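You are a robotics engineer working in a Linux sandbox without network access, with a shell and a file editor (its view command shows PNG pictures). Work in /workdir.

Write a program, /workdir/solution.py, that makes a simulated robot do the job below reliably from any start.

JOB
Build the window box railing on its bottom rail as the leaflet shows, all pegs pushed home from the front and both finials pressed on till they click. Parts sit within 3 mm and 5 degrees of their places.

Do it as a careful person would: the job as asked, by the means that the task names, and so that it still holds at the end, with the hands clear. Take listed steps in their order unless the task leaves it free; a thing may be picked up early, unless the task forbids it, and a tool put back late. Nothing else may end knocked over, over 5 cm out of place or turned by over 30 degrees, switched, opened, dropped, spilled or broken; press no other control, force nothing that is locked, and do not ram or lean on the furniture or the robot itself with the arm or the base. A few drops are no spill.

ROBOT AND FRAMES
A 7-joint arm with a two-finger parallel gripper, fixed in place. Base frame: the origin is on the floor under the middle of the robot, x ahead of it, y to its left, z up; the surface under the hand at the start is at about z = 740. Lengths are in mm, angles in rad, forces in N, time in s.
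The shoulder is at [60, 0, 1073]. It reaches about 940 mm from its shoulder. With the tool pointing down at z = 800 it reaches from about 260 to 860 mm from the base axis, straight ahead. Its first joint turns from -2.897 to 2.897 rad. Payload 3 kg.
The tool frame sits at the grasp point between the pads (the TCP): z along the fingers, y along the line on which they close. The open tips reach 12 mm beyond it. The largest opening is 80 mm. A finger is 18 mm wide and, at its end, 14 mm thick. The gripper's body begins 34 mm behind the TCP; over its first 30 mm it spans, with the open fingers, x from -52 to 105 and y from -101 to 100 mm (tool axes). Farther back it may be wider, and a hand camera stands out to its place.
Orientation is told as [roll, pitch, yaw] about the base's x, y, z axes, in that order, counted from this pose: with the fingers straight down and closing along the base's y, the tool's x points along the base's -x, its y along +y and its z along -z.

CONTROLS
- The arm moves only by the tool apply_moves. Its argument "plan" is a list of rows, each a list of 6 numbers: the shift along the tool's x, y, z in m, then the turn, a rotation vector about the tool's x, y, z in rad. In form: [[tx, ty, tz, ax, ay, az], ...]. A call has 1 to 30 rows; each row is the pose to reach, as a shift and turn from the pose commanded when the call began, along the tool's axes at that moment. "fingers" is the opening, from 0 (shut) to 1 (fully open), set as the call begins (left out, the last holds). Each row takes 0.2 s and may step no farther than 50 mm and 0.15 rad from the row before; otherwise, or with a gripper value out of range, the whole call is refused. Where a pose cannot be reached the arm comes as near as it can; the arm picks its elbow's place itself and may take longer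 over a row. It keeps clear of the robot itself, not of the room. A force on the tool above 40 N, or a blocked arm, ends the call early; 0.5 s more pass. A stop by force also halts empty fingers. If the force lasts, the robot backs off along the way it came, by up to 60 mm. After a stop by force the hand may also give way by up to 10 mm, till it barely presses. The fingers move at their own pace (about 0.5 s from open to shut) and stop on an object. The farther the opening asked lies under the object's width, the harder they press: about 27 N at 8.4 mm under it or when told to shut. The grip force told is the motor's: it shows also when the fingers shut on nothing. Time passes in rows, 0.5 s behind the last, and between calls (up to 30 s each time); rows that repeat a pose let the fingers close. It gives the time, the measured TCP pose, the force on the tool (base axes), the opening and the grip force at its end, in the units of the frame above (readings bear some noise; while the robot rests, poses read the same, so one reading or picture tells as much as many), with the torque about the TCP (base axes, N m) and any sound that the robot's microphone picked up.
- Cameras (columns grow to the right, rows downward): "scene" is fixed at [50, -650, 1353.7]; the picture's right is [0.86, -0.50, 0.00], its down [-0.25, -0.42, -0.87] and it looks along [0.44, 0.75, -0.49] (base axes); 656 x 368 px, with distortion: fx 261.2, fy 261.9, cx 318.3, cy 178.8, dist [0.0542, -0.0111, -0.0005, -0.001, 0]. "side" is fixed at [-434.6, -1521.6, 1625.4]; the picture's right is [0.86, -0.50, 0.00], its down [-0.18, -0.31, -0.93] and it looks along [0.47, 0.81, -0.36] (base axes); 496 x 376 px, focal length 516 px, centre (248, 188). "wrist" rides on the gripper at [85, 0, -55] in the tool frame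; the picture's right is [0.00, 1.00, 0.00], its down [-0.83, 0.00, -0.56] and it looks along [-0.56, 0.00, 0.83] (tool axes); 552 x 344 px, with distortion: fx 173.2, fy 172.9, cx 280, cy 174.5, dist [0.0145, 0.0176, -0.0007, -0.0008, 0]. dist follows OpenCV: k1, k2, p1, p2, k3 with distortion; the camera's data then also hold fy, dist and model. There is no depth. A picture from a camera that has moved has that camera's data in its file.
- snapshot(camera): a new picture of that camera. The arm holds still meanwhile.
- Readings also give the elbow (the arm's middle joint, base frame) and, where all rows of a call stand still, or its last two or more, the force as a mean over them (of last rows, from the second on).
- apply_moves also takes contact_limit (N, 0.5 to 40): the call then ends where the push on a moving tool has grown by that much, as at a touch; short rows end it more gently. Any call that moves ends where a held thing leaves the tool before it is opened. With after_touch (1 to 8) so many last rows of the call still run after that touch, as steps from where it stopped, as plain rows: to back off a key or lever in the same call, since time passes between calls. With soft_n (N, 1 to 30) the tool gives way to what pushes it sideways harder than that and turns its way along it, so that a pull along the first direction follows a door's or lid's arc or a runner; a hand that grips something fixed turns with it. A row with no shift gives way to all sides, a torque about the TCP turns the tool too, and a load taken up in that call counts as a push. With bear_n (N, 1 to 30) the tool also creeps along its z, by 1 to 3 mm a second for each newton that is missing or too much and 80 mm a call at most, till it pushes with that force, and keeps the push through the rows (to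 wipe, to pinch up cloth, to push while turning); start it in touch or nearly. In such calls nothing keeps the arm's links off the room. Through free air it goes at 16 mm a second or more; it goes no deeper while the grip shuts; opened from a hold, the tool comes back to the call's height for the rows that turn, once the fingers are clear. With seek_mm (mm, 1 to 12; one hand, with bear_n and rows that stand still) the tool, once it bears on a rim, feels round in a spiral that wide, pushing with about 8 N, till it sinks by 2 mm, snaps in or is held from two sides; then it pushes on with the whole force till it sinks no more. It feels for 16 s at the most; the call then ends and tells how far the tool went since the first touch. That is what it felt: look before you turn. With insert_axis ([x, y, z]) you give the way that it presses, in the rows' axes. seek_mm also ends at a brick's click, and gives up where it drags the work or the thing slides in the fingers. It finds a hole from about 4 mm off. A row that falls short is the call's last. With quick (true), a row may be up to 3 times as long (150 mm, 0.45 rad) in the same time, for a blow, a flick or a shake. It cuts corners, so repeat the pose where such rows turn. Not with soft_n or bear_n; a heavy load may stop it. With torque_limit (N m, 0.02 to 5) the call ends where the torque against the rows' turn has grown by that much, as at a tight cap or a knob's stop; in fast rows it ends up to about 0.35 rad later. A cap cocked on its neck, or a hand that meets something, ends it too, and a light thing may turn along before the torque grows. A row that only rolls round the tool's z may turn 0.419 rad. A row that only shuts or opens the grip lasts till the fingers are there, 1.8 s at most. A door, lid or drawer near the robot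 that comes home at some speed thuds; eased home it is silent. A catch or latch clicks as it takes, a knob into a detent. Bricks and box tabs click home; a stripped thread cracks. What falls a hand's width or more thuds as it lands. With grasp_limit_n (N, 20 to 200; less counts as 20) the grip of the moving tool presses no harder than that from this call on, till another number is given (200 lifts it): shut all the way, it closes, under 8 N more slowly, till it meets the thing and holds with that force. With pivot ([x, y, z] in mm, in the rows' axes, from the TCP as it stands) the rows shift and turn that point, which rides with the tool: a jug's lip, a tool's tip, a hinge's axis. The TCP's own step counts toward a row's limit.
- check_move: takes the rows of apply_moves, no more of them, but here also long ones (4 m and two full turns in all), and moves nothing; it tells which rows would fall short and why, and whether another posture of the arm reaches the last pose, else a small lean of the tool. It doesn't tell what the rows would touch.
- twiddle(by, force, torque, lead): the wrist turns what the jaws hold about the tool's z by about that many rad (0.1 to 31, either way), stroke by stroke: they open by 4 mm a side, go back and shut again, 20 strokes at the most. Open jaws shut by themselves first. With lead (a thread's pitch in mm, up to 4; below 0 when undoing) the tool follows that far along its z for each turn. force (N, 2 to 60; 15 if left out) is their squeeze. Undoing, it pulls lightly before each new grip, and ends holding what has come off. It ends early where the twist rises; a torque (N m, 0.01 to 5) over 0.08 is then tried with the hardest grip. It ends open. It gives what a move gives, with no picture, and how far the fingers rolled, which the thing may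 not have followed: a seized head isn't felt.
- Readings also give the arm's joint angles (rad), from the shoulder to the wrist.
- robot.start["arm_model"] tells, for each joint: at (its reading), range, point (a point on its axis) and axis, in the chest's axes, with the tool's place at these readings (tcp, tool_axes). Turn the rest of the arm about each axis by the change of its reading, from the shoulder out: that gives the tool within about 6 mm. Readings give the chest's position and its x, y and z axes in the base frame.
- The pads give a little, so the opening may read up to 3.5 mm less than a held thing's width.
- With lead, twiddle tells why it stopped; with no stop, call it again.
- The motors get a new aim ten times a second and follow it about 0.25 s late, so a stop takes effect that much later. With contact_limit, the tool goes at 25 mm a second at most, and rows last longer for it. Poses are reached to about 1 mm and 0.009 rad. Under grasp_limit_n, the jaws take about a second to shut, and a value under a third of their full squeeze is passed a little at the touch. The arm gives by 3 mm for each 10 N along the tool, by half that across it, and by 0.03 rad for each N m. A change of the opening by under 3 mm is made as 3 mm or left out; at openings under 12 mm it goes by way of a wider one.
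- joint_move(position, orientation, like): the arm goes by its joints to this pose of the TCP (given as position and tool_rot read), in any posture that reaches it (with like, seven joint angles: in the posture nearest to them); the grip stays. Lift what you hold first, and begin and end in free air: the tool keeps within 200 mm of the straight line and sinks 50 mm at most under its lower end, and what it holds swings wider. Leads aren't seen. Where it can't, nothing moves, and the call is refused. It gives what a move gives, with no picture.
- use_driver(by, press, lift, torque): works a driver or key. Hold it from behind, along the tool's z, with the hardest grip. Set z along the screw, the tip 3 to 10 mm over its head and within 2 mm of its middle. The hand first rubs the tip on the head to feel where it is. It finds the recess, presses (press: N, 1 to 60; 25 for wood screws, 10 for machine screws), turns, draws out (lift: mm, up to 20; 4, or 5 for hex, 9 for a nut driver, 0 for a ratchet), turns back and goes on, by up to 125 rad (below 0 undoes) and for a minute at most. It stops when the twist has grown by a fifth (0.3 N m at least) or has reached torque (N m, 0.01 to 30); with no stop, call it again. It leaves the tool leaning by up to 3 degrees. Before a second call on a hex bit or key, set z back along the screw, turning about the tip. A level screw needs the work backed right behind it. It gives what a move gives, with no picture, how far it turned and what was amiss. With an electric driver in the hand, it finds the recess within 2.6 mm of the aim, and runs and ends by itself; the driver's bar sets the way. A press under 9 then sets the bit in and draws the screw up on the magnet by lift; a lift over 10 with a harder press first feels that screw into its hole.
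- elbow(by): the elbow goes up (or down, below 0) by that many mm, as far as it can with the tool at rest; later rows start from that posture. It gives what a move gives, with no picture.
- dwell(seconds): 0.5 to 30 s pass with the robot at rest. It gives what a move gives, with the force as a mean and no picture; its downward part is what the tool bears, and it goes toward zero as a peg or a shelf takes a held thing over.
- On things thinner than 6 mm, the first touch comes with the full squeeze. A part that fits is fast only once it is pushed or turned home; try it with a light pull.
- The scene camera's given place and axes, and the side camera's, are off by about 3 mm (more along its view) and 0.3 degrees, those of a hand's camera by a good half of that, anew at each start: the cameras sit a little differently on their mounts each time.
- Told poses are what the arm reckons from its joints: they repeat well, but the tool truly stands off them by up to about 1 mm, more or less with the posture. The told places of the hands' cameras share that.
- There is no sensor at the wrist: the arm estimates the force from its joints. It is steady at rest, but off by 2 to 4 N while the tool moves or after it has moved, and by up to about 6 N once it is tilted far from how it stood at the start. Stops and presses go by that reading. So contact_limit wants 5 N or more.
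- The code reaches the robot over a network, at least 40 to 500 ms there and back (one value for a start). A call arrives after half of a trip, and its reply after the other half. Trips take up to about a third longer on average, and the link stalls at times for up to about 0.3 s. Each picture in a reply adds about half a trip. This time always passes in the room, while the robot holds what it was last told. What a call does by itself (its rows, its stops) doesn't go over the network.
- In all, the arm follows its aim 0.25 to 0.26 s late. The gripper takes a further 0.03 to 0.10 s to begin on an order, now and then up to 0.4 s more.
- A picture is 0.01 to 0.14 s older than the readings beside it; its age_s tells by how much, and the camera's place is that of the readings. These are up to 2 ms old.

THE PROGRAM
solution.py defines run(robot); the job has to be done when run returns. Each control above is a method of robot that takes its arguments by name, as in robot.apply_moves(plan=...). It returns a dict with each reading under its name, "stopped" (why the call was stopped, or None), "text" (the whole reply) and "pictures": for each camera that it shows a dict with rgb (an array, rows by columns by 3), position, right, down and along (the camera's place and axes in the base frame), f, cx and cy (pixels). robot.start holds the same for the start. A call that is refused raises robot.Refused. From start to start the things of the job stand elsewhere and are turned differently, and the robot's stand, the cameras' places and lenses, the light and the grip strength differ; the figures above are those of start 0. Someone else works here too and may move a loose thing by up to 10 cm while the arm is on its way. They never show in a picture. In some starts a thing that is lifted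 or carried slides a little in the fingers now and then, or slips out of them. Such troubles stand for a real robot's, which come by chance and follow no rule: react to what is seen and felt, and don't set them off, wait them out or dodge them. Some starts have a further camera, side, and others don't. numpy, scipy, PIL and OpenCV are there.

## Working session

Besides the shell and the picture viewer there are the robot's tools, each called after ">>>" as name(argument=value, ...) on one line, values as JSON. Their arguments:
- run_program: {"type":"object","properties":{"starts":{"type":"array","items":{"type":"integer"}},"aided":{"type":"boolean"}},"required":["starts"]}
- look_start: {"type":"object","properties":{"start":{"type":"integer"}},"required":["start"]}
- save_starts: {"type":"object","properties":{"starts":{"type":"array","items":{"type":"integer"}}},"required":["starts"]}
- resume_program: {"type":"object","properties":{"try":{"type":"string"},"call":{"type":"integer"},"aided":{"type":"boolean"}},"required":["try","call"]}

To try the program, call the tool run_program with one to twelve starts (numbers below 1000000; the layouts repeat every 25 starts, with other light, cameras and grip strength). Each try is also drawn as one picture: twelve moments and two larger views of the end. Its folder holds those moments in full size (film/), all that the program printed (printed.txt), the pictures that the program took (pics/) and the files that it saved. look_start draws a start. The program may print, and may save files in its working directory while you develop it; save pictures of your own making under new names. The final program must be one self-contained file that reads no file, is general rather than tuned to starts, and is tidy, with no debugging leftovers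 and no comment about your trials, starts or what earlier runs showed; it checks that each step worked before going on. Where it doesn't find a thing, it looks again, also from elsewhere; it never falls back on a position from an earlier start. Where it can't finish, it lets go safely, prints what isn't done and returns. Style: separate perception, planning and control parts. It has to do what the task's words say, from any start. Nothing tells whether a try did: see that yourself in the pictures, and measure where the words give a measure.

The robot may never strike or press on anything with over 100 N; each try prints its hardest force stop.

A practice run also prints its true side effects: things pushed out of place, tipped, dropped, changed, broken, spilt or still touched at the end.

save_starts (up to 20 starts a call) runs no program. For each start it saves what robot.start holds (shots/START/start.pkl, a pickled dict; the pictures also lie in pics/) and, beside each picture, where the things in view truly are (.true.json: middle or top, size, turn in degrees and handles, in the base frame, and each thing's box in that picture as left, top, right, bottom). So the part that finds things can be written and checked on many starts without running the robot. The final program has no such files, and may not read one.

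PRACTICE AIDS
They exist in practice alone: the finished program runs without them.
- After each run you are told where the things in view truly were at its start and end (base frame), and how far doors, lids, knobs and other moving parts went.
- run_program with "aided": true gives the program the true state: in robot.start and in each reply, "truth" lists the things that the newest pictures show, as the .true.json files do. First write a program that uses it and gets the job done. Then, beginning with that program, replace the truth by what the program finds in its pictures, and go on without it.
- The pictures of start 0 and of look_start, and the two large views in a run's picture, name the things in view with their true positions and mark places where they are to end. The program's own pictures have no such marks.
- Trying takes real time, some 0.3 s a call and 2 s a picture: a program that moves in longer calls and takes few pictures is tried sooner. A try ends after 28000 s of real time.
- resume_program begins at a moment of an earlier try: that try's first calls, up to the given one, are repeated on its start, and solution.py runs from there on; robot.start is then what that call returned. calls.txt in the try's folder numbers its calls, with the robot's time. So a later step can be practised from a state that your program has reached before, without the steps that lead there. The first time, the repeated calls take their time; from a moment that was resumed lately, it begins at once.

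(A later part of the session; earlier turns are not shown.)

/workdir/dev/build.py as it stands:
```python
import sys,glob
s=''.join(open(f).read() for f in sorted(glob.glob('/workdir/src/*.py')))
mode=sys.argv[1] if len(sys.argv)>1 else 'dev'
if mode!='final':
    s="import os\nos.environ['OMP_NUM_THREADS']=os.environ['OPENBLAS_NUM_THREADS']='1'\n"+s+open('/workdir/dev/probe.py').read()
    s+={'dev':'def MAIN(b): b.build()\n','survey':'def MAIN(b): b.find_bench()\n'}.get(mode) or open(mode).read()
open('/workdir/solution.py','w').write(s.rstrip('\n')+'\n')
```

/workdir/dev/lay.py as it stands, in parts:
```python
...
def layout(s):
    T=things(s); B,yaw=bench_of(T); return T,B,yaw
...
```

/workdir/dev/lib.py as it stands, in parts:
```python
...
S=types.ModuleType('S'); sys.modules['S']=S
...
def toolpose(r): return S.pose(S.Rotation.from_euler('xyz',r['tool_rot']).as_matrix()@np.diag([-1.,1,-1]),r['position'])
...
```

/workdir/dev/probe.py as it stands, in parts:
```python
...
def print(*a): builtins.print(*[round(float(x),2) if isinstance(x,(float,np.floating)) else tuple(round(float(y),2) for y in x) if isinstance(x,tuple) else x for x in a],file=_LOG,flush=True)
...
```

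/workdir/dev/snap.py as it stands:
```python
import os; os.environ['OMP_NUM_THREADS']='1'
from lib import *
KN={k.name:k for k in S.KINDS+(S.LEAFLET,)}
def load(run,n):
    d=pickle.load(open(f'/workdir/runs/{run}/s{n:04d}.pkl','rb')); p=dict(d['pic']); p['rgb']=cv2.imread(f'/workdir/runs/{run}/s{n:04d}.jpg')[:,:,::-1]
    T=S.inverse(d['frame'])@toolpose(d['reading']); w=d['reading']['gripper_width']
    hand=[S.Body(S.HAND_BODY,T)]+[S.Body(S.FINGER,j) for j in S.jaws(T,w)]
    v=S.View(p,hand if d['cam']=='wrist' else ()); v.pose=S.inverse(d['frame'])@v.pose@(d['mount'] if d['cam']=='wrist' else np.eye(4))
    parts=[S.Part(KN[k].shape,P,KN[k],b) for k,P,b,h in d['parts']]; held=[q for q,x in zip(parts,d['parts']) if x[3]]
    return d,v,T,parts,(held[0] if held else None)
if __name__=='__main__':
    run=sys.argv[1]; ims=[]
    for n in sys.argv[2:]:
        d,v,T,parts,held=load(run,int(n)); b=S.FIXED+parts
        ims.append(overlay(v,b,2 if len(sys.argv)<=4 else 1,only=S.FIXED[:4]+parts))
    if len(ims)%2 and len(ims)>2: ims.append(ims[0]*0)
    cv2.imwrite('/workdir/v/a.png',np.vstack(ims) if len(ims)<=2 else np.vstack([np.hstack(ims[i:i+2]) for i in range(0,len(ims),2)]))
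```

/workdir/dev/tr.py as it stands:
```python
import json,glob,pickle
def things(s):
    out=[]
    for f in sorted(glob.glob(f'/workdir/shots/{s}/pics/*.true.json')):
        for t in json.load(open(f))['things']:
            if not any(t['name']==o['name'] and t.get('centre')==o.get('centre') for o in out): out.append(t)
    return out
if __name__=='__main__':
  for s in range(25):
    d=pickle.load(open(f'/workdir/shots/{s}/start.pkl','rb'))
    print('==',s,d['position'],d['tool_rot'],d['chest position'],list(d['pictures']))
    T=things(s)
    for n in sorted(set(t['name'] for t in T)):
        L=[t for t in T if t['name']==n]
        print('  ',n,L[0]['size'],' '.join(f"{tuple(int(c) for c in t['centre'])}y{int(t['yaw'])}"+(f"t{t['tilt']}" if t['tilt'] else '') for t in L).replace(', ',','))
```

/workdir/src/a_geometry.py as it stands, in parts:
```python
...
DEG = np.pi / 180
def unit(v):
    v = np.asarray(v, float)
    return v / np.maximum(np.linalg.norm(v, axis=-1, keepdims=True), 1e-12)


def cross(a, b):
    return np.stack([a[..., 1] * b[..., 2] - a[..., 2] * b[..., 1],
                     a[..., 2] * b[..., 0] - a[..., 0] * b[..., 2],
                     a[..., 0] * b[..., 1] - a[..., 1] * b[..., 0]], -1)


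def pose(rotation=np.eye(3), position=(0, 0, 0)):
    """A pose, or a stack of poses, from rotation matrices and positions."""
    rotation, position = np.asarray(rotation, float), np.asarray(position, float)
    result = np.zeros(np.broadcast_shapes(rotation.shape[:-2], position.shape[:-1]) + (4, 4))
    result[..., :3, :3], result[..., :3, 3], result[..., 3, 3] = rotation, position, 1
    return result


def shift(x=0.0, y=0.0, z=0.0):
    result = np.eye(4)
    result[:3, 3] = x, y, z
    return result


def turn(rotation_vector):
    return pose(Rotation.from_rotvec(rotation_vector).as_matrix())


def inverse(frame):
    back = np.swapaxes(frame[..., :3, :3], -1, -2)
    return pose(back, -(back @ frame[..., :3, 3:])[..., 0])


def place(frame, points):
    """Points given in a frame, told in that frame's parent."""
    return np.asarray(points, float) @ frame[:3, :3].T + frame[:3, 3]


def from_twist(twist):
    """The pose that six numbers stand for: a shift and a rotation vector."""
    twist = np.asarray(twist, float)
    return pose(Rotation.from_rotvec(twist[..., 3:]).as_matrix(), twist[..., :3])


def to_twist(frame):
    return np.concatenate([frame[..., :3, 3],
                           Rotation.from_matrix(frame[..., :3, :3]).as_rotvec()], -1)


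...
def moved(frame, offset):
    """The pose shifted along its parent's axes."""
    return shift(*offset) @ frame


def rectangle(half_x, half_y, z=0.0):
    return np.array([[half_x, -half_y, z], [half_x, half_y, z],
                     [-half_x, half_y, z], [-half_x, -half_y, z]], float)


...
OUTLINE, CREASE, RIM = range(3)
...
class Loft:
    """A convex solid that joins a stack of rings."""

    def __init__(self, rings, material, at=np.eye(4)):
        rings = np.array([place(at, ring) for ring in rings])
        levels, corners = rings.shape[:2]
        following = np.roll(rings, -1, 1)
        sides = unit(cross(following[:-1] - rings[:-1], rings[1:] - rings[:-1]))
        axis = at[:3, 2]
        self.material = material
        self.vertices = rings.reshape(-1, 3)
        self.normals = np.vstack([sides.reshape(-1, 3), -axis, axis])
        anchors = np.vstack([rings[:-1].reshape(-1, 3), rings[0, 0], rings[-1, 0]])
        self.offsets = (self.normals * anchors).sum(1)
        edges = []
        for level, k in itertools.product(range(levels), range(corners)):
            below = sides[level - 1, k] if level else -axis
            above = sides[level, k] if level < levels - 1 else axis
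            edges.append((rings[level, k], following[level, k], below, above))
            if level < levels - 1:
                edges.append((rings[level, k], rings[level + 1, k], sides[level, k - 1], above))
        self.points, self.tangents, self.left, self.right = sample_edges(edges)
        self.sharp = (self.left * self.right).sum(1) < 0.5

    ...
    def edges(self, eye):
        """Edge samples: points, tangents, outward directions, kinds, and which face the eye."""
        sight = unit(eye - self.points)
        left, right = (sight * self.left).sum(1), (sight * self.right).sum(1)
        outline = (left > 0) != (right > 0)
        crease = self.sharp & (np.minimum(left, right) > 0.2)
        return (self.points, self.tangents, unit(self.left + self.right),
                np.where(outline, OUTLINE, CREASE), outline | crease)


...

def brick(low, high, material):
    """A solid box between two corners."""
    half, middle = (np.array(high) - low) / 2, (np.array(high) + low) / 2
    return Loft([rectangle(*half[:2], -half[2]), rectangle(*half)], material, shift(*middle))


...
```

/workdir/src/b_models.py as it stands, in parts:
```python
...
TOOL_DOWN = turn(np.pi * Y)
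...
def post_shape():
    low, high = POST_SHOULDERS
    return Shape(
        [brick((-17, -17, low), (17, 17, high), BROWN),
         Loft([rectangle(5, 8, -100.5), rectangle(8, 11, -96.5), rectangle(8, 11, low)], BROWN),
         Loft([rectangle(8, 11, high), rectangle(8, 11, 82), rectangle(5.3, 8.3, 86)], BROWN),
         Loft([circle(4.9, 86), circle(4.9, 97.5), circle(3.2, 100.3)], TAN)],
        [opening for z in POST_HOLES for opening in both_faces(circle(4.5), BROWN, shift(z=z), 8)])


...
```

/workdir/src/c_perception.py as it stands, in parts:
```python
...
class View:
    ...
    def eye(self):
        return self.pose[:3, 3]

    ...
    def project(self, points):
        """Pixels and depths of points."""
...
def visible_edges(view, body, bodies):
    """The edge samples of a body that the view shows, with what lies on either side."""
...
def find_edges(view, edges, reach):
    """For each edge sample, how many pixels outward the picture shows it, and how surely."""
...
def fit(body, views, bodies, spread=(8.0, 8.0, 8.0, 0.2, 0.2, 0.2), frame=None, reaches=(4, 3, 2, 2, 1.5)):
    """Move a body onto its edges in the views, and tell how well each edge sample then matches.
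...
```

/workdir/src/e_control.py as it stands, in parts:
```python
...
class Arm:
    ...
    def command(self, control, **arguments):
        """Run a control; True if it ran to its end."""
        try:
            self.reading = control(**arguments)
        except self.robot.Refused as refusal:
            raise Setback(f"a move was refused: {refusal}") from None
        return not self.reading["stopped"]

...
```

View /workdir/v/a.png

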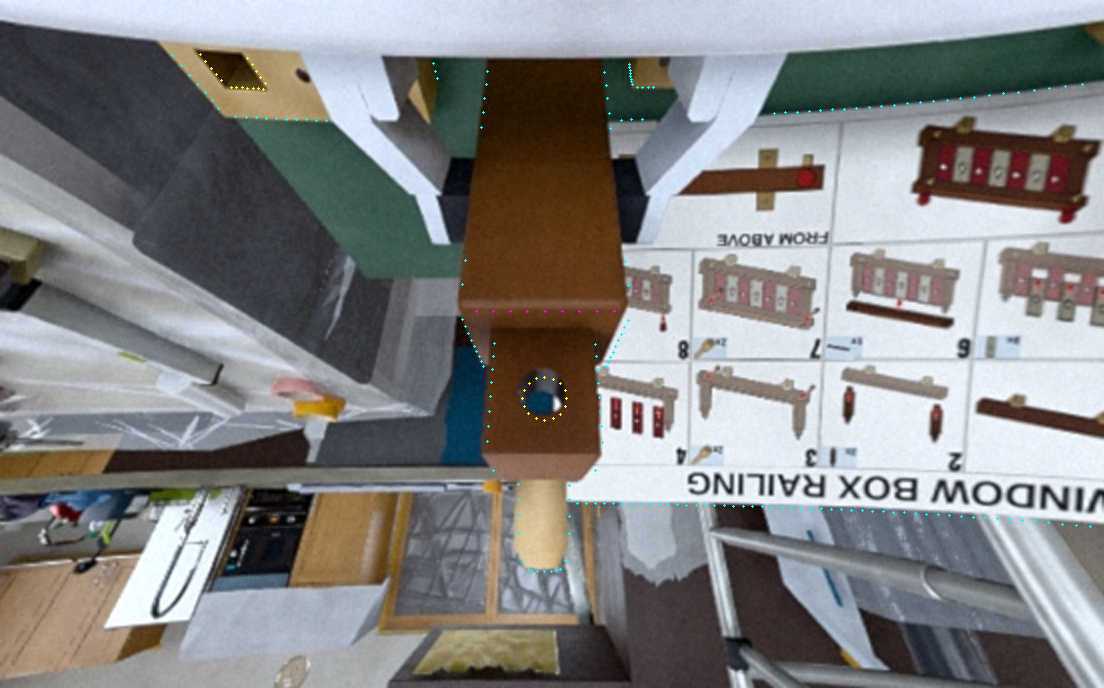

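```bash
cd /workdir/dev && cat > t_res.py <<'EOF'
from snap import *
from lay import layout
run=sys.argv[1]; s=int(run.split('start')[1]); _,B,_=layout(s)
for n in map(int,sys.argv[2:]):
    d,v,T,parts,held=load(run,n); b=S.FIXED+parts
    held=held or parts[-1]
    held.pose=T@S.inverse(T)@held.pose
    tr=[S.place(S.inverse(B),t['centre']) for t in d['truth'] if 'post' in t['name']]
    print(n,'est',S.to_twist(held.pose),'true',tr,'frame vs true',S.to_twist(S.inverse(B)@d['frame'])*[1,1,1,1e3,1e3,1e3])
    for sp in (1,5):
        p0=held.pose
        S.fit(held,[v],b,(sp,0.5,sp,0.01,sp/50,0.01),T,(8,6,4,3,2,2,1.5,1.5))
        print(' refit',held.pose[:3,3],'axis',held.pose[:3,2]*1000,'foot',S.place(held.pose,[0,0,-100]))
    e=S.visible_edges(v,held,b); off,sure=S.find_edges(v,e,6); loc=S.place(S.inverse(held.pose),e['points'])
    for l,o,su,k,dp in zip(loc,off,sure,e['kind'],e['depth']):
        if su>.3 and abs(o)>.8: print('   ',l,k,round(o,1),round(su,1),'mm',round(o*dp/173,1))
EOF
python t_res.py 007_start1 346; grep -n snap ../runs/007_start6/log.txt | sed -n '28,50p' | awk '{print $3}' | tr '\n' ' '; grep -B12 -m1 'put (0.0, 0.0) 34.2' ../runs/007_start6/log.txt | cut -c1-130
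```

```text
346 est [  -0.47 -199.78  176.3    -0.     -0.      0.  ] true [array([ -0.33, 200.09, 129.  ]), array([  -3.86, -200.84,  175.  ])] frame vs true [-0.07 -0.86 -0.57  0.6  -1.54 -0.11]
 refit [  -0.62 -200.37  175.69] axis [ -8.27   2.68 999.96] foot [   0.2  -200.64   75.69]
 refit [  -0.64 -200.37  175.64] axis [-11.8    2.29 999.93] foot [   0.54 -200.6    75.65]
    [13.6 17.  55.5] 0 -1.9 1.0 mm -1.0
    [10.2 17.  55.5] 0 -1.7 1.0 mm -0.9
    [ 6.8 17.  55.5] 0 -1.5 1.0 mm -0.8
    [ 3.4 17.  55.5] 0 -1.5 1.0 mm -0.7
    [ 0.  17.  55.5] 0 -1.4 1.0 mm -0.7
    [-3.4 17.  55.5] 0 -1.2 1.0 mm -0.5
    [-6.8 17.  55.5] 0 -1.1 1.0 mm -0.5
    [-10.2  17.   55.5] 0 -0.9 1.0 mm -0.4
    [-17.   13.6  55.5] 1 -3.0 1.0 mm -1.2
    [-17.   10.2  55.5] 1 -3.0 1.0 mm -1.2
    [-17.    6.8  55.5] 1 1.2 1.0 mm 0.5
    [-17.    3.4  55.5] 1 1.4 1.0 mm 0.5
    [-17.   -0.   55.5] 1 1.3 1.0 mm 0.5
    [-17.   -3.4  55.5] 1 1.1 1.0 mm 0.4
    [-17.   -6.8  55.5] 1 1.0 1.0 mm 0.4
    [-17.  -10.2  55.5] 1 1.1 1.0 mm 0.4
    [-17.  -13.6  55.5] 1 1.0 1.0 mm 0.4
    [-13.6 -17.   55.5] 0 -1.3 1.0 mm -0.5
    [-8.   11.   73.17] 0 1.2 1.0 mm 0.5
    [ -8.   -11.    67.28] 0 0.8 1.0 mm 0.3
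    [ -8.   -11.    70.22] 0 0.9 1.0 mm 0.4
    [ -8.   -11.    79.06] 0 0.9 1.0 mm 0.3
    [ 5.3  -5.53 86.  ] 0 1.6 1.0 mm 0.7
    [-0.96  4.84 94.63] 0 4.5 1.0 mm 1.7
    [-0.96 -4.84 91.75] 0 1.0 1.0 mm 0.4
    [-0.96 -4.84 94.63] 0 2.1 1.0 mm 0.8
    [-0.8  4.  98.9] 0 1.0 1.0 mm 0.4
    [ -1.21   2.92 100.3 ] 0 2.6 1.0 mm 0.9
    [-8.    3.14 73.64] 2 2.7 1.0 mm 1.1
    [-8.   4.1 72.2] 2 4.7 1.0 mm 1.9
    [-8.    4.44 70.5 ] 2 -0.8 1.0 mm -0.3
    [-8.   4.1 68.8] 2 -1.1 1.0 mm -0.5
    [-8.  -1.7 66.4] 2 -2.0 1.0 mm -0.8
    [-8.   -3.14 67.36] 2 -1.1 1.0 mm -0.5
    [-8.  -4.1 68.8] 2 -1.5 1.0 mm -0.6
    [-8.   -4.44 70.5 ] 2 1.8 1.0 mm 0.7
    [-8.  -4.1 72.2] 2 1.9 1.0 mm 0.7
108 111 114 116 119 122 125 129 138 144 152 157 165 173 181 187 190 193 196 199 201 204 207   # 140 joint 269.6 {} [-167.1  123.1  254.9] F [-1.  0. -1.] w 33.9 0.07  
  # 141 joint 272.5 {} [-86.3 161.  256.3] F [-1. -0. -0.] w 33.9 0.01  
  # 142 joint 274.8 {} [ -5.5 200.3 256.3] F [-1. -1.  1.] w 33.9 0.05  
  # 143 apply 276.0 {'plan': 2} [ -5.7 200.4 223.4] F [-1. -1.  2.] w 33.9   {"joints allow a turn about the tool's z of": [2.269,
  # 144 snap
grip [-0.079 -0.009  0.465 -0.001 -0.004  0.005] (0.68, 0.85, 24839.0)
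  # 145 apply 277.8 {'plan': 1} [ -5.9 201.3 224.8] F [-1. -2.  2.] w 33.9   {"joints allow a turn about the tool's z of": [2.269,
  # 146 apply 278.9 {'plan': 1} [ -5.3 200.2 224.5] F [-1. -2.  2.] w 33.9   {"joints allow a turn about the tool's z of": [2.269,
  # 147 apply 280.0 {'plan': 1} [ -5.7 199.8 224.1] F [-1. -2.  2.] w 33.9   {"joints allow a turn about the tool's z of": [2.269,
  # 148 apply 281.1 {'plan': 1} [ -6.4 201.6 223.5] F [-1. -1.  2.] w 33.9   {"joints allow a turn about the tool's z of": [2.269,
  # 149 apply 283.2 {'plan': 10, 'contact_limit': 16} [ -6.2 201.8 211.3] F [-0. -1.  3.] w 33.9  stopped in row 6: the force on t
  # 150 apply 284.7 {'plan': 8, 'contact_limit': 16} [ -5.8 200.2 211.3] F [-1. -1.  3.] w 33.9  stopped in row 3: the force on th
put (0.0, 0.0) 34.2
```

```bash
cd /workdir/dev && python - <<'EOF'
from snap import *
from lay import layout
import os
for run,ns in (('007_start1',range(330,440)),('007_start6',range(136,182))):
  _,B,_=layout(int(run[-1]))
  for n in ns:
    if not os.path.exists(f'/workdir/runs/{run}/s{n:04d}.pkl'): continue
    d,v,T,parts,held=load(run,n)
    if held is None: continue
    tr=min([(np.linalg.norm(S.place(S.inverse(B),t['centre'])-held.pose[:3,3]),i,t) for i,t in enumerate(d['truth']) if 'post' in t['name']])[2]
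    print(n,'tool',T[:3,3],T[:3,2],'est',held.pose[:3,3],held.pose[:3,2]*1000,'true',S.place(S.inverse(B),tr['centre']),{k:v for k,v in tr.items() if k not in('name','centre')})
EOF
grep -n -A8 'confirm \[ 0.138' ../runs/007_start1/log.txt | cut -c1-120; head -5 ../runs/007_start1/calls.txt
```

```text
339 tool [ 177.08 -331.3    62.39] [ 0.03 -0.16 -0.99] est [ 175.22 -318.21   55.51] [ 143.93 -989.53  -10.75] true [ 175.03 -317.51   57.  ] {'size': [34.0, 34.0, 201.0], 'yaw': 53.0, 'tilt': 90, 'foot_top_z': [779.0, 814.0]}
346 tool [  -8.   -199.72  189.4 ] [0.99 0.   0.16] est [  -0.47 -199.78  176.3 ] [  -1.87    1.68 1000.  ] true [  -3.86 -200.84  175.  ] {'size': [34.0, 34.0, 201.0], 'yaw': 135.0, 'tilt': 0, 'foot_top_z': [814.0, 1016.0]}
354 tool [  -7.44 -199.72  190.1 ] [0.99 0.   0.15] est [  -0.04 -200.07  176.3 ] [  -1.05    0.48 1000.  ] true [  -3.16 -200.13  176.  ] {'size': [34.0, 34.0, 201.0], 'yaw': 135.0, 'tilt': 1, 'foot_top_z': [815.0, 1016.0]}
362 tool [  -7.44 -200.    190.  ] [ 0.99 -0.    0.14] est [  -0.25 -200.13  176.09] [  7.43  -1.44 999.97] true [  -3.16 -200.13  175.  ] {'size': [34.0, 34.0, 201.0], 'yaw': 134.0, 'tilt': 1, 'foot_top_z': [814.0, 1016.0]}
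370 tool [  -7.44 -197.74  190.3 ] [ 0.99 -0.01  0.14] est [  -0.08 -198.1   176.22] [  4.27   0.12 999.99] true [  -3.16 -198.71  176.  ] {'size': [34.0, 34.0, 201.0], 'yaw': 134.0, 'tilt': 2, 'foot_top_z': [815.0, 1017.0]}
378 tool [  -7.22 -201.35  190.1 ] [0.99 0.   0.14] est [  -0.04 -201.82  175.91] [   1.03    0.1  1000.  ] true [  -3.16 -201.54  176.  ] {'size': [34.0, 34.0, 201.0], 'yaw': 135.0, 'tilt': 2, 'foot_top_z': [815.0, 1017.0]}
386 tool [  -5.95 -199.22  190.4 ] [ 0.99 -0.    0.14] est [   1.19 -199.8   176.33] [ -2.35  -3.09 999.99] true [  -1.74 -200.13  176.  ] {'size': [34.0, 34.0, 201.0], 'yaw': 135.0, 'tilt': 2, 'foot_top_z': [815.0, 1017.0]}
394 tool [  -8.78 -200.64  190.  ] [ 0.99 -0.    0.15] est [  -1.35 -200.94  175.92] [ -7.46  -4.93 999.96] true [  -5.28 -200.84  176.  ] {'size': [34.0, 34.0, 201.0], 'yaw': 135.0, 'tilt': 2, 'foot_top_z': [814.0, 1017.0]}
402 tool [  -3.34 -196.61  189.99] [0.99 0.   0.16] est [   3.82 -196.98  176.06] [ -3.08   2.59 999.99] true [   1.09 -197.3   176.  ] {'size': [34.0, 34.0, 201.0], 'yaw': 135.0, 'tilt': 2, 'foot_top_z': [815.0, 1017.0]}
410 tool [ -10.55 -203.25  189.7 ] [ 0.99 -0.    0.16] est [  -3.33 -203.64  175.81] [   0.63   -1.83 1000.  ] true [  -6.69 -203.66  176.  ] {'size': [34.0, 34.0, 201.0], 'yaw': 135.0, 'tilt': 2, 'foot_top_z': [815.0, 1017.0]}
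418 tool [ -10.69 -197.03  190.2 ] [ 0.99 -0.01  0.16] est [  -3.38 -197.43  176.4 ] [ -4.96   3.41 999.98] true [  -5.99 -197.3   176.  ] {'size': [34.0, 34.0, 201.0], 'yaw': 134.0, 'tilt': 2, 'foot_top_z': [815.0, 1017.0]}
426 tool [  -4.82 -203.89  189.9 ] [ 0.99 -0.    0.16] est [   2.26 -204.1   176.23] [ -1.92  -3.64 999.99] true [  -0.33 -204.37  176.  ] {'size': [34.0, 34.0, 201.0], 'yaw': 135.0, 'tilt': 2, 'foot_top_z': [815.0, 1018.0]}
427 tool [  -4.82 -203.89  189.9 ] [ 0.99 -0.    0.16] est [   2.27 -204.09  176.63] [ 10.69  -3.93 999.94] true [  -0.33 -204.37  176.  ] {'size': [34.0, 34.0, 201.0], 'yaw': 135.0, 'tilt': 2, 'foot_top_z': [815.0, 1018.0]}
434 tool [ 170.25 -306.56   38.69] [ 0.07  0.16 -0.99] est [ 165.74 -318.82   31.57] [364.21 931.32  -0.74] true [ 165.13 -318.92   32.  ] {'size': [34.0, 34.0, 201.0], 'yaw': -156.0, 'tilt': 92, 'foot_top_z': [752.0, 793.0]}
138 tool [-247.91   84.01   62.33] [ 0.04 -0.33 -0.94] est [-238.97   38.16   55.3 ] [-194.57  980.82   11.22] true [-238.   37.   57.] {'size': [34.0, 34.0, 201.0], 'yaw': -169.0, 'tilt': 90, 'foot_top_z': [780.0, 814.0]}
144 tool [ -5.66 200.38 223.37] [ 0.94  0.   -0.35] est [ -0.25 200.08 175.85] [ -1.86  -4.61 999.99] true [ -2. 200. 175.] {'size': [34.0, 34.0, 201.0], 'yaw': 89.0, 'tilt': 1, 'foot_top_z': [814.0, 1016.0]}
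152 tool [ -5.85 200.98 224.17] [ 0.94  0.   -0.35] est [ -0.17 200.59 176.54] [  2.09  -2.59 999.99] true [ -3. 200. 175.] {'size': [34.0, 34.0, 201.0], 'yaw': 90.0, 'tilt': 1, 'foot_top_z': [814.0, 1016.0]}
157 tool [ -5.85 199.98 223.67] [ 0.94  0.   -0.35] est [ -0.17 199.65 176.24] [   0.63   -0.7  1000.  ] true [ -2. 200. 175.] {'size': [34.0, 34.0, 201.0], 'yaw': 90.0, 'tilt': 1, 'foot_top_z': [814.0, 1016.0]}
165 tool [ -6.46 201.78 223.37] [ 0.94  0.   -0.35] est [  0.04 201.46 176.04] [ -3.62   1.71 999.99] true [ -3. 202. 175.] {'size': [34.0, 34.0, 201.0], 'yaw': 90.0, 'tilt': 1, 'foot_top_z': [814.0, 1016.0]}
173 tool [ -5.75 198.08 222.96] [ 0.94  0.   -0.35] est [  0.21 197.94 175.81] [   0.52    0.85 1000.  ] true [ -2. 198. 175.] {'size': [34.0, 34.0, 201.0], 'yaw': 90.0, 'tilt': 1, 'foot_top_z': [814.0, 1016.0]}
372:confirm [ 0.138 -0.233  0.101 -0.001  0.01  -0.02 ] (0.9, 0.94, 8746.0)
373-  # 331 apply 633.6 {'plan': 2} [ 176.6 -327.9   44.6] F [ 0. -1.  1.] w 48.0   {"joints allow a turn about the tool
374-  # 332 apply 634.8 {'plan': 1} [ 177.3 -327.7   44.7] F [0. 0. 1.] w 48.0   {"joints allow a turn about the tool's 
375-  # 333 apply 636.8 {'plan': 1} [ 177.5 -328.1   44.8] F [ 0. -0.  2.] w 48.0   {"joints allow a turn about the tool
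376-  # 334 apply 638.0 {'plan': 1} [ 177.  -328.1   44.9] F [-0. -0.  2.] w 48.0   {"joints allow a turn about the tool
377-  # 335 apply 639.2 {'plan': 1} [ 177.  -327.8   44.7] F [-1.  0.  0.] w 48.0   {"joints allow a turn about the tool
378-  # 336 apply 641.3 {'plan': 5, 'contact_limit': 7.0} [ 177.3 -331.7   22.7] F [0. 0. 1.] w 48.0   {"joints allow a 
379-  # 337 apply 643.3 {'plan': 1, 'fingers': 0.0} [ 177.4 -331.7   23.2] F [-0. -0.  1.] w 34.0   {"joints allow a tur
380-  # 338 apply 645.1 {'plan': 4} [ 177.1 -331.3   62.4] F [-1. -0. -0.] w 34.0   {"joints allow a turn about the tool
1 2.3 s apply_moves
2 4.4 s joint_move
3 6.6 s joint_move
4 7.1 s snapshot
5 9.4 s joint_move
```

```bash
cd /workdir/dev && python - <<'EOF'
from snap import *
a=cv2.imread('/workdir/runs/007_start1/s0346.jpg')[::-1,::-1][110:300,205:340]
b=cv2.imread('/workdir/runs/007_start6/s0144.jpg')[::-1,::-1]
c=cv2.imread('/workdir/runs/007_start1/s0330.jpg')[::-1,::-1]
f=lambda im,s:cv2.resize(np.clip(im*1.5,0,255).astype(np.uint8),None,fx=s,fy=s,interpolation=cv2.INTER_CUBIC)
A=f(a,3.6); B=f(b[:,170:380],2); C=f(c[:,190:360],2)
h=min(x.shape[0] for x in (A,B,C))
cv2.imwrite('/workdir/v/a.png',np.hstack([x[:h] for x in (A,B,C)]))
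EOF
```

```text
(no output)
```

View /workdir/v/a.png

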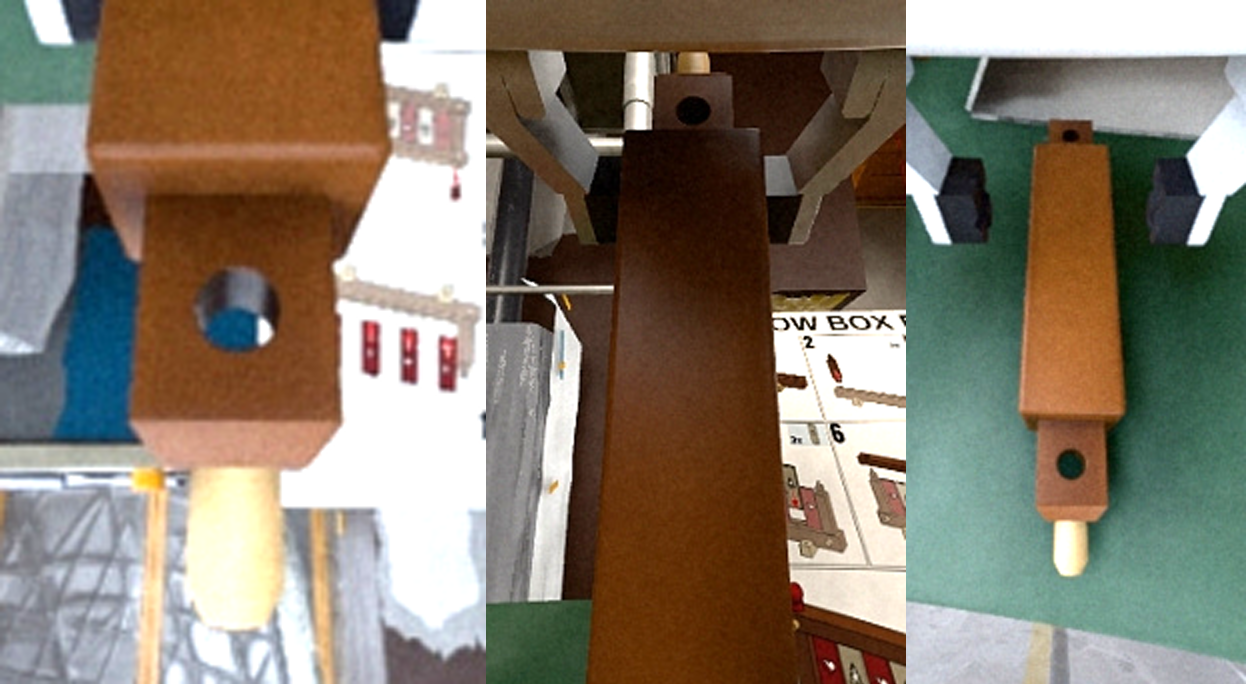

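```bash
cd /workdir && python - <<'EOF'
import re
p='src/a_geometry.py'; s=open(p).read()
s=s.replace('''    """A convex solid that joins a stack of rings."""

    def __init__(self, rings, material, at=np.eye(4)):''','''    """A convex solid that joins a stack of rings; its edges may be slightly rounded."""

    def __init__(self, rings, material, at=np.eye(4), rounding=0.0):''')
s=s.replace('''        self.material = material
        self.vertices = rings.reshape(-1, 3)''','''        self.material, self.rounding = material, rounding
        self.vertices = rings.reshape(-1, 3)''')
s=s.replace('''        return (self.points, self.tangents, unit(self.left + self.right),
                np.where(outline, OUTLINE, CREASE), outline | crease)''','''        middle, across = unit(self.left + self.right), unit(cross(sight, self.tangents))
        grazed = across * np.sign((across * middle).sum(1, keepdims=True))
        inward = middle / (middle * self.left).sum(1, keepdims=True)
        points = self.points + self.rounding * (np.where(outline[:, None], grazed, middle) - inward)
        return points, self.tangents, middle, np.where(outline, OUTLINE, CREASE), outline | crease''')
s=s.replace('''def brick(low, high, material):
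    """A solid box between two corners."""
    half, middle = (np.array(high) - low) / 2, (np.array(high) + low) / 2
    return Loft([rectangle(*half[:2], -half[2]), rectangle(*half)], material, shift(*middle))''','''def brick(low, high, material, rounding=0.0):
    """A solid box between two corners."""
    half, middle = (np.array(high) - low) / 2, (np.array(high) + low) / 2
    return Loft([rectangle(*half[:2], -half[2]), rectangle(*half)], material, shift(*middle), rounding)''')
open(p,'w').write(s)
EOF
cd dev && cat > t_round.py <<'EOF'
from snap import *
from lay import layout
import os
cases=[]
for run in ('007_start1','007_start6'):
  _,B,_=layout(int(run[-1]))
  for f in sorted(glob.glob(f'/workdir/runs/{run}/s*.pkl')):
    n=int(f[-8:-4]); d=pickle.load(open(f,'rb'))
    T=S.inverse(d['frame'])@toolpose(d['reading'])
    for k,P,b,h in d['parts']:
        if k=='post' and np.linalg.norm(P[:3,3]-T[:3,3])<110: cases.append((run,n,B,h)); break
print(len(cases))
for run,n,B,h in cases[::3]:
    d,v,T,parts,held=load(run,n); b=S.FIXED+parts
    p=min([q for q in parts if q.kind is S.POST],key=lambda q:np.linalg.norm(q.pose[:3,3]-T[:3,3])); p0=p.pose
    tr=min([(np.linalg.norm(S.place(S.inverse(B),t['centre'])-p.pose[:3,3]),i,t) for i,t in enumerate(d['truth']) if 'post' in t['name']])[2]
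    c=S.place(S.inverse(d['frame']),tr['centre']); out=''
    for r in (0,1.2,1.7,2.2):
        p.shape.solids[0].rounding=r; p.pose=p0
        S.fit(p,[v],b,(5,0.3 if h else 5,5,0.005 if h else .1,0.1,0.005 if h else .1),T,(8,6,4,3,2,2,1.5,1.5))
        e=S.visible_edges(v,p,b); off,sure=S.find_edges(v,e,2.5); m=(sure>.5)&(abs(off)<1.5)
        out+=f" | {(p.pose[:3,3]-c)@p0[:3,:3]*[1,1,1]} t{np.degrees(np.arccos(p.pose[2,2])):.1f} {off[m].std():.2f}"
    print(run[-1],n,int(h),tr['tilt'],out)
EOF
python t_round.py
```

```text
49
1 32 0 64  | [-0.98  1.02 -0.46] t64.4 0.50 | [-0.9   0.67  0.16] t64.3 0.45 | [-1.07  0.62  0.23] t64.3 0.43 | [-1.28  0.58  0.31] t64.3 0.44
1 131 0 64  | [-1.18  1.1  -0.63] t64.6 0.50 | [-1.2   0.77 -0.06] t64.5 0.39 | [-1.45  0.75 -0.07] t64.5 0.45 | [-1.43  0.64  0.17] t64.4 0.44
1 230 0 64  | [-1.12  1.38 -0.86] t64.6 0.54 | [-1.24  0.99 -0.19] t64.4 0.48 | [-1.54  1.03 -0.33] t64.5 0.49 | [-1.61  0.94 -0.16] t64.4 0.47
1 278 1 2  | [ 0.47 -2.43  1.63] t1.0 0.52 | [ 0.25 -2.82  1.56] t0.8 0.49 | [ 0.13 -0.2   1.48] t2.3 0.39 | [ 0.13 -0.34  1.51] t2.2 0.35
1 330 0 90  | [ 1.06 -0.32  1.21] t90.5 0.37 | [ 0.89 -0.28  1.26] t90.5 0.41 | [ 0.32 -0.28  1.04] t90.0 0.29 | [ 0.05 -0.28  0.96] t89.8 0.32
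1 354 1 1  | [ 2.58 -0.58 -0.35] t0.4 0.71 | [ 1.59 -0.67 -0.3 ] t1.0 0.49 | [ 1.16 -0.64 -0.29] t1.0 0.60 | [ 0.87 -0.61 -0.56] t0.3 0.47
1 378 1 2  | [ 2.64 -1.48 -0.65] t0.2 0.57 | [ 1.67 -1.54 -0.53] t0.9 0.50 | [ 1.28 -1.5  -0.51] t1.2 0.53 | [ 0.85 -1.42 -0.51] t1.5 0.50
1 402 1 2  | [ 2.44 -0.76 -0.59] t0.1 0.52 | [ 1.54 -0.82 -0.46] t0.7 0.41 | [ 1.16 -0.77 -0.41] t1.0 0.47 | [ 1.01 -0.77 -0.45] t1.2 0.36
1 426 1 2  | [ 2.06 -0.65  0.12] t0.6 0.55 | [ 1.16 -0.69  0.27] t1.3 0.47 | [ 0.76 -0.62  0.32] t1.6 0.50 | [ 0.49 -0.64  0.28] t1.8 0.41
1 442 0 90  | [ 0.42  0.12 -0.37] t90.1 0.47 | [ 0.36  0.15 -0.31] t90.1 0.43 | [ 0.18  0.15 -0.34] t90.0 0.38 | [-0.03  0.14 -0.38] t89.9 0.38
1 547 0 90  | [-0.67 -0.12 -0.5 ] t90.2 0.45 | [-0.51 -0.17 -0.49] t90.2 0.46 | [-0.4  -0.2  -0.51] t90.1 0.45 | [-0.31 -0.19 -0.52] t90.1 0.43
1 652 0 90  | [-0.63 -0.24 -0.68] t90.0 0.42 | [-0.61 -0.28 -0.63] t90.1 0.41 | [-0.62 -0.3  -0.61] t90.1 0.38 | [-0.63 -0.28 -0.59] t90.1 0.39
6 48 1 87  | [-1.8   1.22 -0.43] t86.6 0.45 | [-1.05  1.24 -0.29] t87.1 0.48 | [-0.75  1.23 -0.23] t87.4 0.40 | [-0.5   1.2  -0.18] t87.5 0.43
6 65 0 90  | [-3.09  1.03 -0.23] t89.5 0.32 | [-2.16  1.05 -0.34] t90.0 0.32 | [-1.76  1.06 -0.43] t90.2 0.33 | [-1.36  1.08 -0.54] t90.3 0.34
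6 138 1 90  | [-2.4   0.92 -0.19] t89.0 0.35 | [-1.67  0.93  0.14] t89.7 0.42 | [-1.44  0.94  0.37] t90.0 0.50 | [-1.14  0.94  0.49] t90.3 0.54
6 157 1 1  | [-3.11  0.89  0.1 ] t0.2 0.41 | [-2.21  0.91  0.44] t1.0 0.48 | [-1.88  0.91  0.57] t1.3 0.50 | [-1.55  0.92  0.72] t1.7 0.46
6 181 0 0  | [-3.26  0.46  1.2 ] t0.5 0.40 | [-2.57  0.46  1.28] t0.2 0.41 | [-2.08  0.47  1.2 ] t0.3 0.34 | [-1.82  0.49  1.25] t0.5 0.32
```

```bash
cd /workdir/dev && python lay.py
```

```text
0 [565. 185.] 0 rob [-505. -185.] P (197,-422,17)y93t90 (-124,-258,20)y107t90 F (-154,-311,24)/100 (-155,-370,24)/90 R (-135,-4,27)y90 pegs 4 []
1 [304. 566.] 45 rob [-572. -228.] P (-114,-95,52)y0t64 (176,-318,17)y8t90 F (-225,-233,24)/61 (-191,-357,24)/58 R (-155,0,27)y90 pegs 4 []
2 [304. 566.] 45 rob [-573. -228.] P (-86,-172,17)y8t90 (-87,-290,34)y162t106 F (-230,-264,24)/74 (-148,-358,24)/82 R (-155,0,27)y90 pegs 4 [[51, -201, 7], [-56, -317, 20]]
3 [339. 530.] 45 rob [-573. -177.] P (-65,-119,100)y87 (212,-247,17)y29t90 F (-61,-182,24)/76 (-155,-285,24)/71 R (-155,0,27)y90 pegs 4 []
4 [565. 185.] 0 rob [-505. -185.] P (134,-363,17)y133t90 (49,-254,17)y95t90 F (-238,-204,24)/116 (-203,-393,24)/111 R (-143,26,27)y88 pegs 4 []
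5 [304. 566.] 45 rob [-572. -228.] P (-95,-76,17)y16t90 (189,-356,17)y161t90 F (-157,-303,24)/66 (-239,-381,24)/109 R (-164,-22,27)y93 pegs 4 []
6 [565. 185.] 0 rob [-505. -185.] P (-74,-44,17)y172t90 (-233,-360,17)y42t90 F (-228,-245,24)/125 (-145,-277,24)/85 R (-155,0,27)y90 pegs 4 []
7 [339. 530.] 45 rob [-572. -178.] P (102,-352,17)y179t90 (-6,-249,20)y66t88 F (-154,-300,24)/90 (-155,-370,24)/90 R (-154,0,27)y90 pegs 4 []
8 [565. 235.] 0 rob [-505. -235.] P (-89,-150,17)y98t90 (118,-283,17)y26t90 F (-47,-209,24)/101 (-240,-370,24)/54 R (-156,0,27)y90 pegs 4 [[-83, -426, 7]]
9 [375. 566.] 45 rob [-623. -178.] P (-80,-130,17)y174t90 (-234,-327,17)y169t90 F (-147,-303,16)/54t85 (-144,-363,24)/96 R (-155,0,27)y90 pegs 4 [[-110, -286, 9]]
10 [515. 185.] 0 rob [-455. -185.] P (-45,-188,100)y165 (49,-40,100)y50 F (-176,-262,24)/106 (-239,-380,24)/124 R (-168,10,27)y81 pegs 4 []
11 [339. 530.] 45 rob [-573. -177.] P (-84,-140,17)y7t90 (-92,-258,29)y89t92 F (-208,-298,24)/95 (-209,-392,24)/96 R (-155,0,27)y90 pegs 3 []
12 [565. 185.] 0 rob [-505. -185.] P (-221,-208,17)y21t90 (-112,-301,33)y99t95 F (-89,-198,24)/106 (-130,-342,24)/82 R (-155,0,27)y90 pegs 4 [[-82, -231, 7]]
13 [445. 495.] 45 rob [-622.  -78.] P (-81,-231,100)y24 (-236,-273,17)y53t90 F (-155,-300,24)/90 (-209,-393,24)/90 R (-154,0,27)y90 pegs 4 [[-103, -283, 9]]
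14 [515. 235.] 0 rob [-455. -235.] P (-249,-290,17)y164t90 (-117,-282,41)y89t90 F (-186,-286,16)/21t84 (-161,-371,24)/112 R (-155,0,27)y90 pegs 4 [[-87, -278, 17]]
15 [615. 285.] 0 rob [-555. -285.] P (184,-297,17)y9t90 (-218,-283,17)y163t90 F (-54,-212,24)/95 (-136,-368,24)/98 R (-158,9,27)y90 pegs 4 []
16 [410. 601.] 45 rob [-672. -178.] P (107,-358,17)y174t90 (117,-219,100)y8 F (-131,-275,24)/107 (-167,-383,24)/103 R (-143,-4,27)y103 pegs 4 []
17 [ 495. -233.] -45 rob [-473. -142.] P (143,-289,17)y51t90 (42,-89,101)y35t8 F (-163,-295,24)/81 (-222,-328,24)/73 R (-155,0,27)y90 pegs 4 []
18 [375. 566.] 45 rob [-623. -178.] P (36,8,100)y95t6 (-96,-395,31)y0t104 F (-223,-206,24)/59 (-174,-374,24)/87 R (-155,0,27)y90 pegs 4 [[-109, -343, 9]]
19 [304. 495.] 45 rob [-522. -177.] P (-264,-203,17)y21t90 (141,-292,17)y147t90 F (-44,-203,24)/73 (-209,-397,24)/80 R (-155,0,27)y90 pegs 4 []
20 [375. 495.] 45 rob [-572. -127.] P (-43,-60,100)y10 (120,-345,17)y1t90 F (-164,-308,24)/112 (-172,-373,24)/92 R (-140,11,27)y82 pegs 4 []
21 [339. 530.] 45 rob [-573. -177.] P (110,-360,17)y158t90 (-232,-268,17)y169t90 F (-95,-192,24)/71 (-145,-353,24)/104 R (-155,0,27)y90 pegs 4 []
22 [565. 235.] 0 rob [-505. -235.] P (-65,-61,17)y162t90 (109,-276,17)y19t90 F (-220,-288,24)/53 (-244,-352,24)/90 R (-155,0,27)y90 pegs 4 []
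23 [304. 495.] 45 rob [-522. -177.] P (106,-304,17)y20t90 (-218,-356,17)y33t90 F (-56,-194,24)/79 (-134,-312,24)/76 R (-155,0,27)y90 pegs 4 []
24 [339. 601.] 45 rob [-622. -228.] P (98,-258,17)y87t90 (-251,-219,17)y169t90 F (-146,-313,24)/112 (-148,-377,24)/61 R (-154,0,27)y90 pegs 4 []
```

```bash
cd /workdir/dev && sed -i 's/\[brick((-17, -17, low), (17, 17, high), BROWN),/[brick((-17, -17, low), (17, 17, high), BROWN, 2.1),/' ../src/b_models.py && cat t_survey.py | head -40; python - <<'EOF'
from snap import *
import os
# closest views of several features
tg={'rail':(-22,-230,62),'block':(19,-275,40),'rack':(-170,265,26),'toprail':(-177,-230,42),'board':(-150,277,162),'foot':(-55,-146,30)}
out=[]
for name,pt in tg.items():
    best=None
    for run in ('007_start1','007_start6'):
        for f in glob.glob(f'/workdir/runs/{run}/s*.pkl'):
            d=pickle.load(open(f,'rb')); p=d['pic']; e=S.place(S.inverse(d['frame']),p['position']); al=d['frame'][:3,:3].T@np.array(p['along']); dn=d['frame'][:3,:3].T@np.array(p['down'])
            r=np.array(pt)-e; dist=np.linalg.norm(r)
            if r@al/dist>0.7 and r@dn/dist<0.4 and (best is None or dist<best[0]): best=(dist,run,int(f[-8:-4]))
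    d,v,T,parts,held=load(*best[1:]); c=v.project(np.array(pt,float))[0]
    im=cv2.getRectSubPix(v.rgb[:,:,::-1].astype(np.uint8),(70,56),tuple(map(float,c)))
    out.append(cv2.resize(im,None,fx=5,fy=5,interpolation=cv2.INTER_CUBIC)[::-1,::-1]); print(name,best)
cv2.imwrite('/workdir/v/a.png',np.vstack([np.hstack(out[:3]),np.hstack(out[3:])]))
EOF
```

```text
from lib import *
from S import *
from lay import layout
import time
def load(s):
    L=pickle.load(open(f'/workdir/runs/004_start{s}/log.pkl','rb'))
    return L,[View(L[i]['pictures']['wrist'],hand(L[i]['last'])) for i in range(1,8)]
if __name__=='__main__':
  for s in map(int,sys.argv[1:]):
    T,B,yaw=layout(s); t=time.time(); L,V=load(s); rnd=np.random.default_rng(s)
    G=B@from_twist([12,25,0,0,0,.02])
    for v in V: v.reframe(G)
    (P,*_),sc=Backdrop(V,[]).best_poses(np.eye(4)[None],*bench_pattern(rnd,600,12),np.array([60,60,0,0,0,.12]),rnd); G=G@P
    for v in V: v.reframe(P)
    e0=to_twist(inverse(B)@G)
    b,m,q=calibrate(V,FIXED); G=G@b
    print('==',s,e0[[0,1]].round(),round(e0[5]/DEG,1),'cal',to_twist(inverse(B)@G)*[1,1,1,1e3,1e3,1e3],'mount',to_twist(m)*[1,1,1,1e3,1e3,1e3],round(q,2),round(time.time()-t,1)); t=time.time()
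    bd=Backdrop(V,FIXED); parts=boards_in_rack(bd,FIXED)
    for p in parts: bd.add(p)
    if len(parts)!=7: print('BOARDS',len(parts))
    print('b',min(max(p.score) for p in parts).round(1),end=' ')
    names={'post':'railing post'}
    for k in KINDS:
        for n in range(k.count-sum(p.kind is k for p in parts)):
            p=search(k,bd,FIXED+parts,rnd); su,ar=support(p,V,FIXED+parts); mt=fit(p,V,FIXED+parts,reaches=(1.5,))
            C=np.array([place(inverse(B),t['centre']) for t in T if t['name']==names.get(k.name,k.name)]); d=C-p.pose[:3,3]; d=d[np.linalg.norm(d,axis=1).argmin()]
            real=sum(q.kind is k for q in parts)<k.count
            (su<1.5*ar or mt.mean()<.6 or np.linalg.norm(d)>2.5) and print(f"  {'' if real else 'X'}{k.name[:6]} {p.score:.1f} su {su/max(ar,1):.2f} ar {ar} m {mt.mean():.2f} d {np.linalg.norm(d):.1f}",(p.variants-p.variants.max()).round() if real and len(p.variants)>1 else '',end=';')
            if real and su>0.5*ar: parts.append(p); bd.add(p)
    for p in parts:
        if p.kind in (TOP_RAIL,POST,FINIAL):
            var=settle(p,V,FIXED+parts); C=np.array([place(inverse(B),t['centre']) for t in T if t['name']==names.get(p.kind.name,p.kind.name)]); (np.linalg.norm(C-p.pose[:3,3],axis=1).min()>1.5 or (len(var)>1 and np.ptp(var)<1000)) and print(' again',p.kind.name,np.linalg.norm(C-p.pose[:3,3],axis=1).min().round(1),(var-var.max()).round(),end='')
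    L,V=load(s)
    for v in V: v.reframe(G); v.pose=v.pose@m
    b,m,q=calibrate(V,FIXED+parts,m); G=G@b
    print('  cal2',to_twist(inverse(B)@G)*[1,1,1,1e3,1e3,1e3],'mount',to_twist(m)*[1,1,1,1e3,1e3,1e3],round(q,2),round(time.time()-t,1))
    pickle.dump((G,[(p.kind.name,p.pose) for p in parts]),open(f'/workdir/dev/lay{s}.pkl','wb'))
rail (np.float64(263.4157548192292), '007_start1', 263)
block (np.float64(310.8460120973539), '007_start1', 214)
rack (np.float64(326.51960543361355), '007_start1', 286)
toprail (np.float64(314.2247339092491), '007_start1', 183)
board (np.float64(217.13647265299423), '007_start1', 658)
foot (np.float64(224.66131192860504), '007_start1', 197)
```

View /workdir/v/a.png

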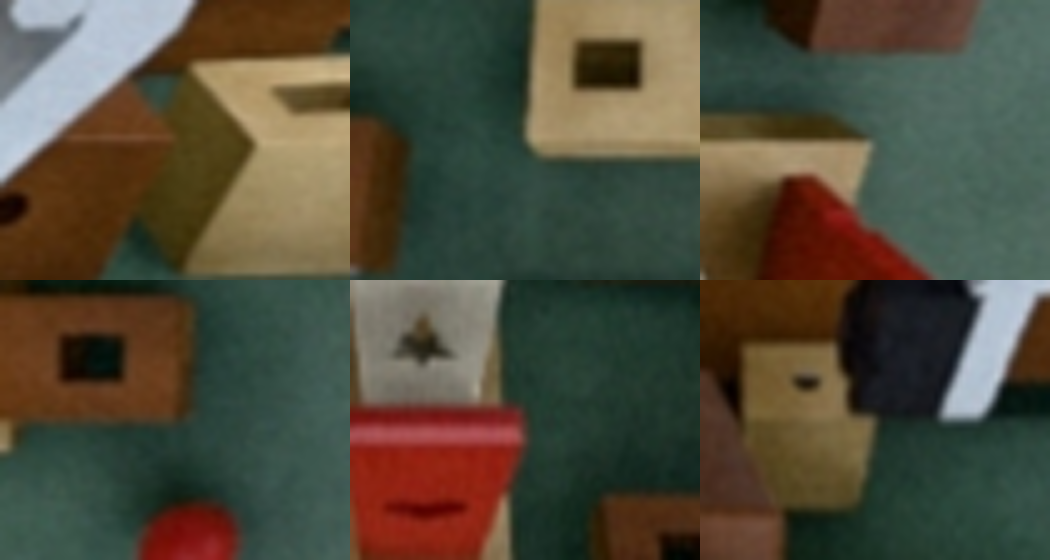

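```bash
cd /workdir && cat > dev/m_settle.py <<'EOF'
def MAIN(b):
    a=b.arm; r=a.robot
    def show(tag,cmd): print(tag,to_twist(inverse(cmd)@a.tool)*[1,1,1,1e3,1e3,1e3],round(a.reading['time'],1))
    for T in (moved(TOOL_DOWN,(500,0,1000)),moved(turn(-80*DEG*Y)@TOOL_DOWN,(480,-100,1100)),moved(turn(.7*Z)@turn(-20*DEG*Y)@TOOL_DOWN,(400,400,1050))):
        o=Rotation.from_matrix((T@TOOL_DOWN)[:3,:3]).as_euler('xyz')
        a.command(r.joint_move,position=T[:3,3].tolist(),orientation=o.tolist()); cmd=T; show('jm',cmd)
        for k in range(3): a.command(r.apply_moves,plan=[[0]*6]); show(' still',cmd)
        for d,n in (([0,0,30,0,0,0],1),([20,0,0,0,0,0],4),([0,0,-30,0,0,0],1),([0,.7,0,0,0,0],1),([0,.7,0,0,0,0],1),([0,-.7,0,0,0,0],1),([0,0,0,0,.005,0],1),([0,0,0,0,-.005,0],1)):
            rows=np.outer(np.arange(1,n+1)/n,np.array(d)*np.repeat([1e-3,1],3))
            a.command(r.apply_moves,plan=rows.tolist()); cmd=cmd@from_twist(d); show('move '+str(d),cmd)
            if max(np.abs(d))>5:
                a.command(r.apply_moves,plan=[[0]*6]); show(' still',cmd)
    print(a.reading['text'])
EOF
python dev/build.py dev/m_settle.py; grep -m1 -o 'stopped in row.*' runs/007_start1/log.txt; grep -rh -m1 "commanded pose now" runs/005_start6/printed.txt runs/006_start6/printed.txt | cut -c1-500
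```

```text
stopped in row 5: the force on the tool changed by as much as was asked; the commanded pose now lies on the ro {"joints allow a turn about the tool's z of": [3.316, -3.142]}
```

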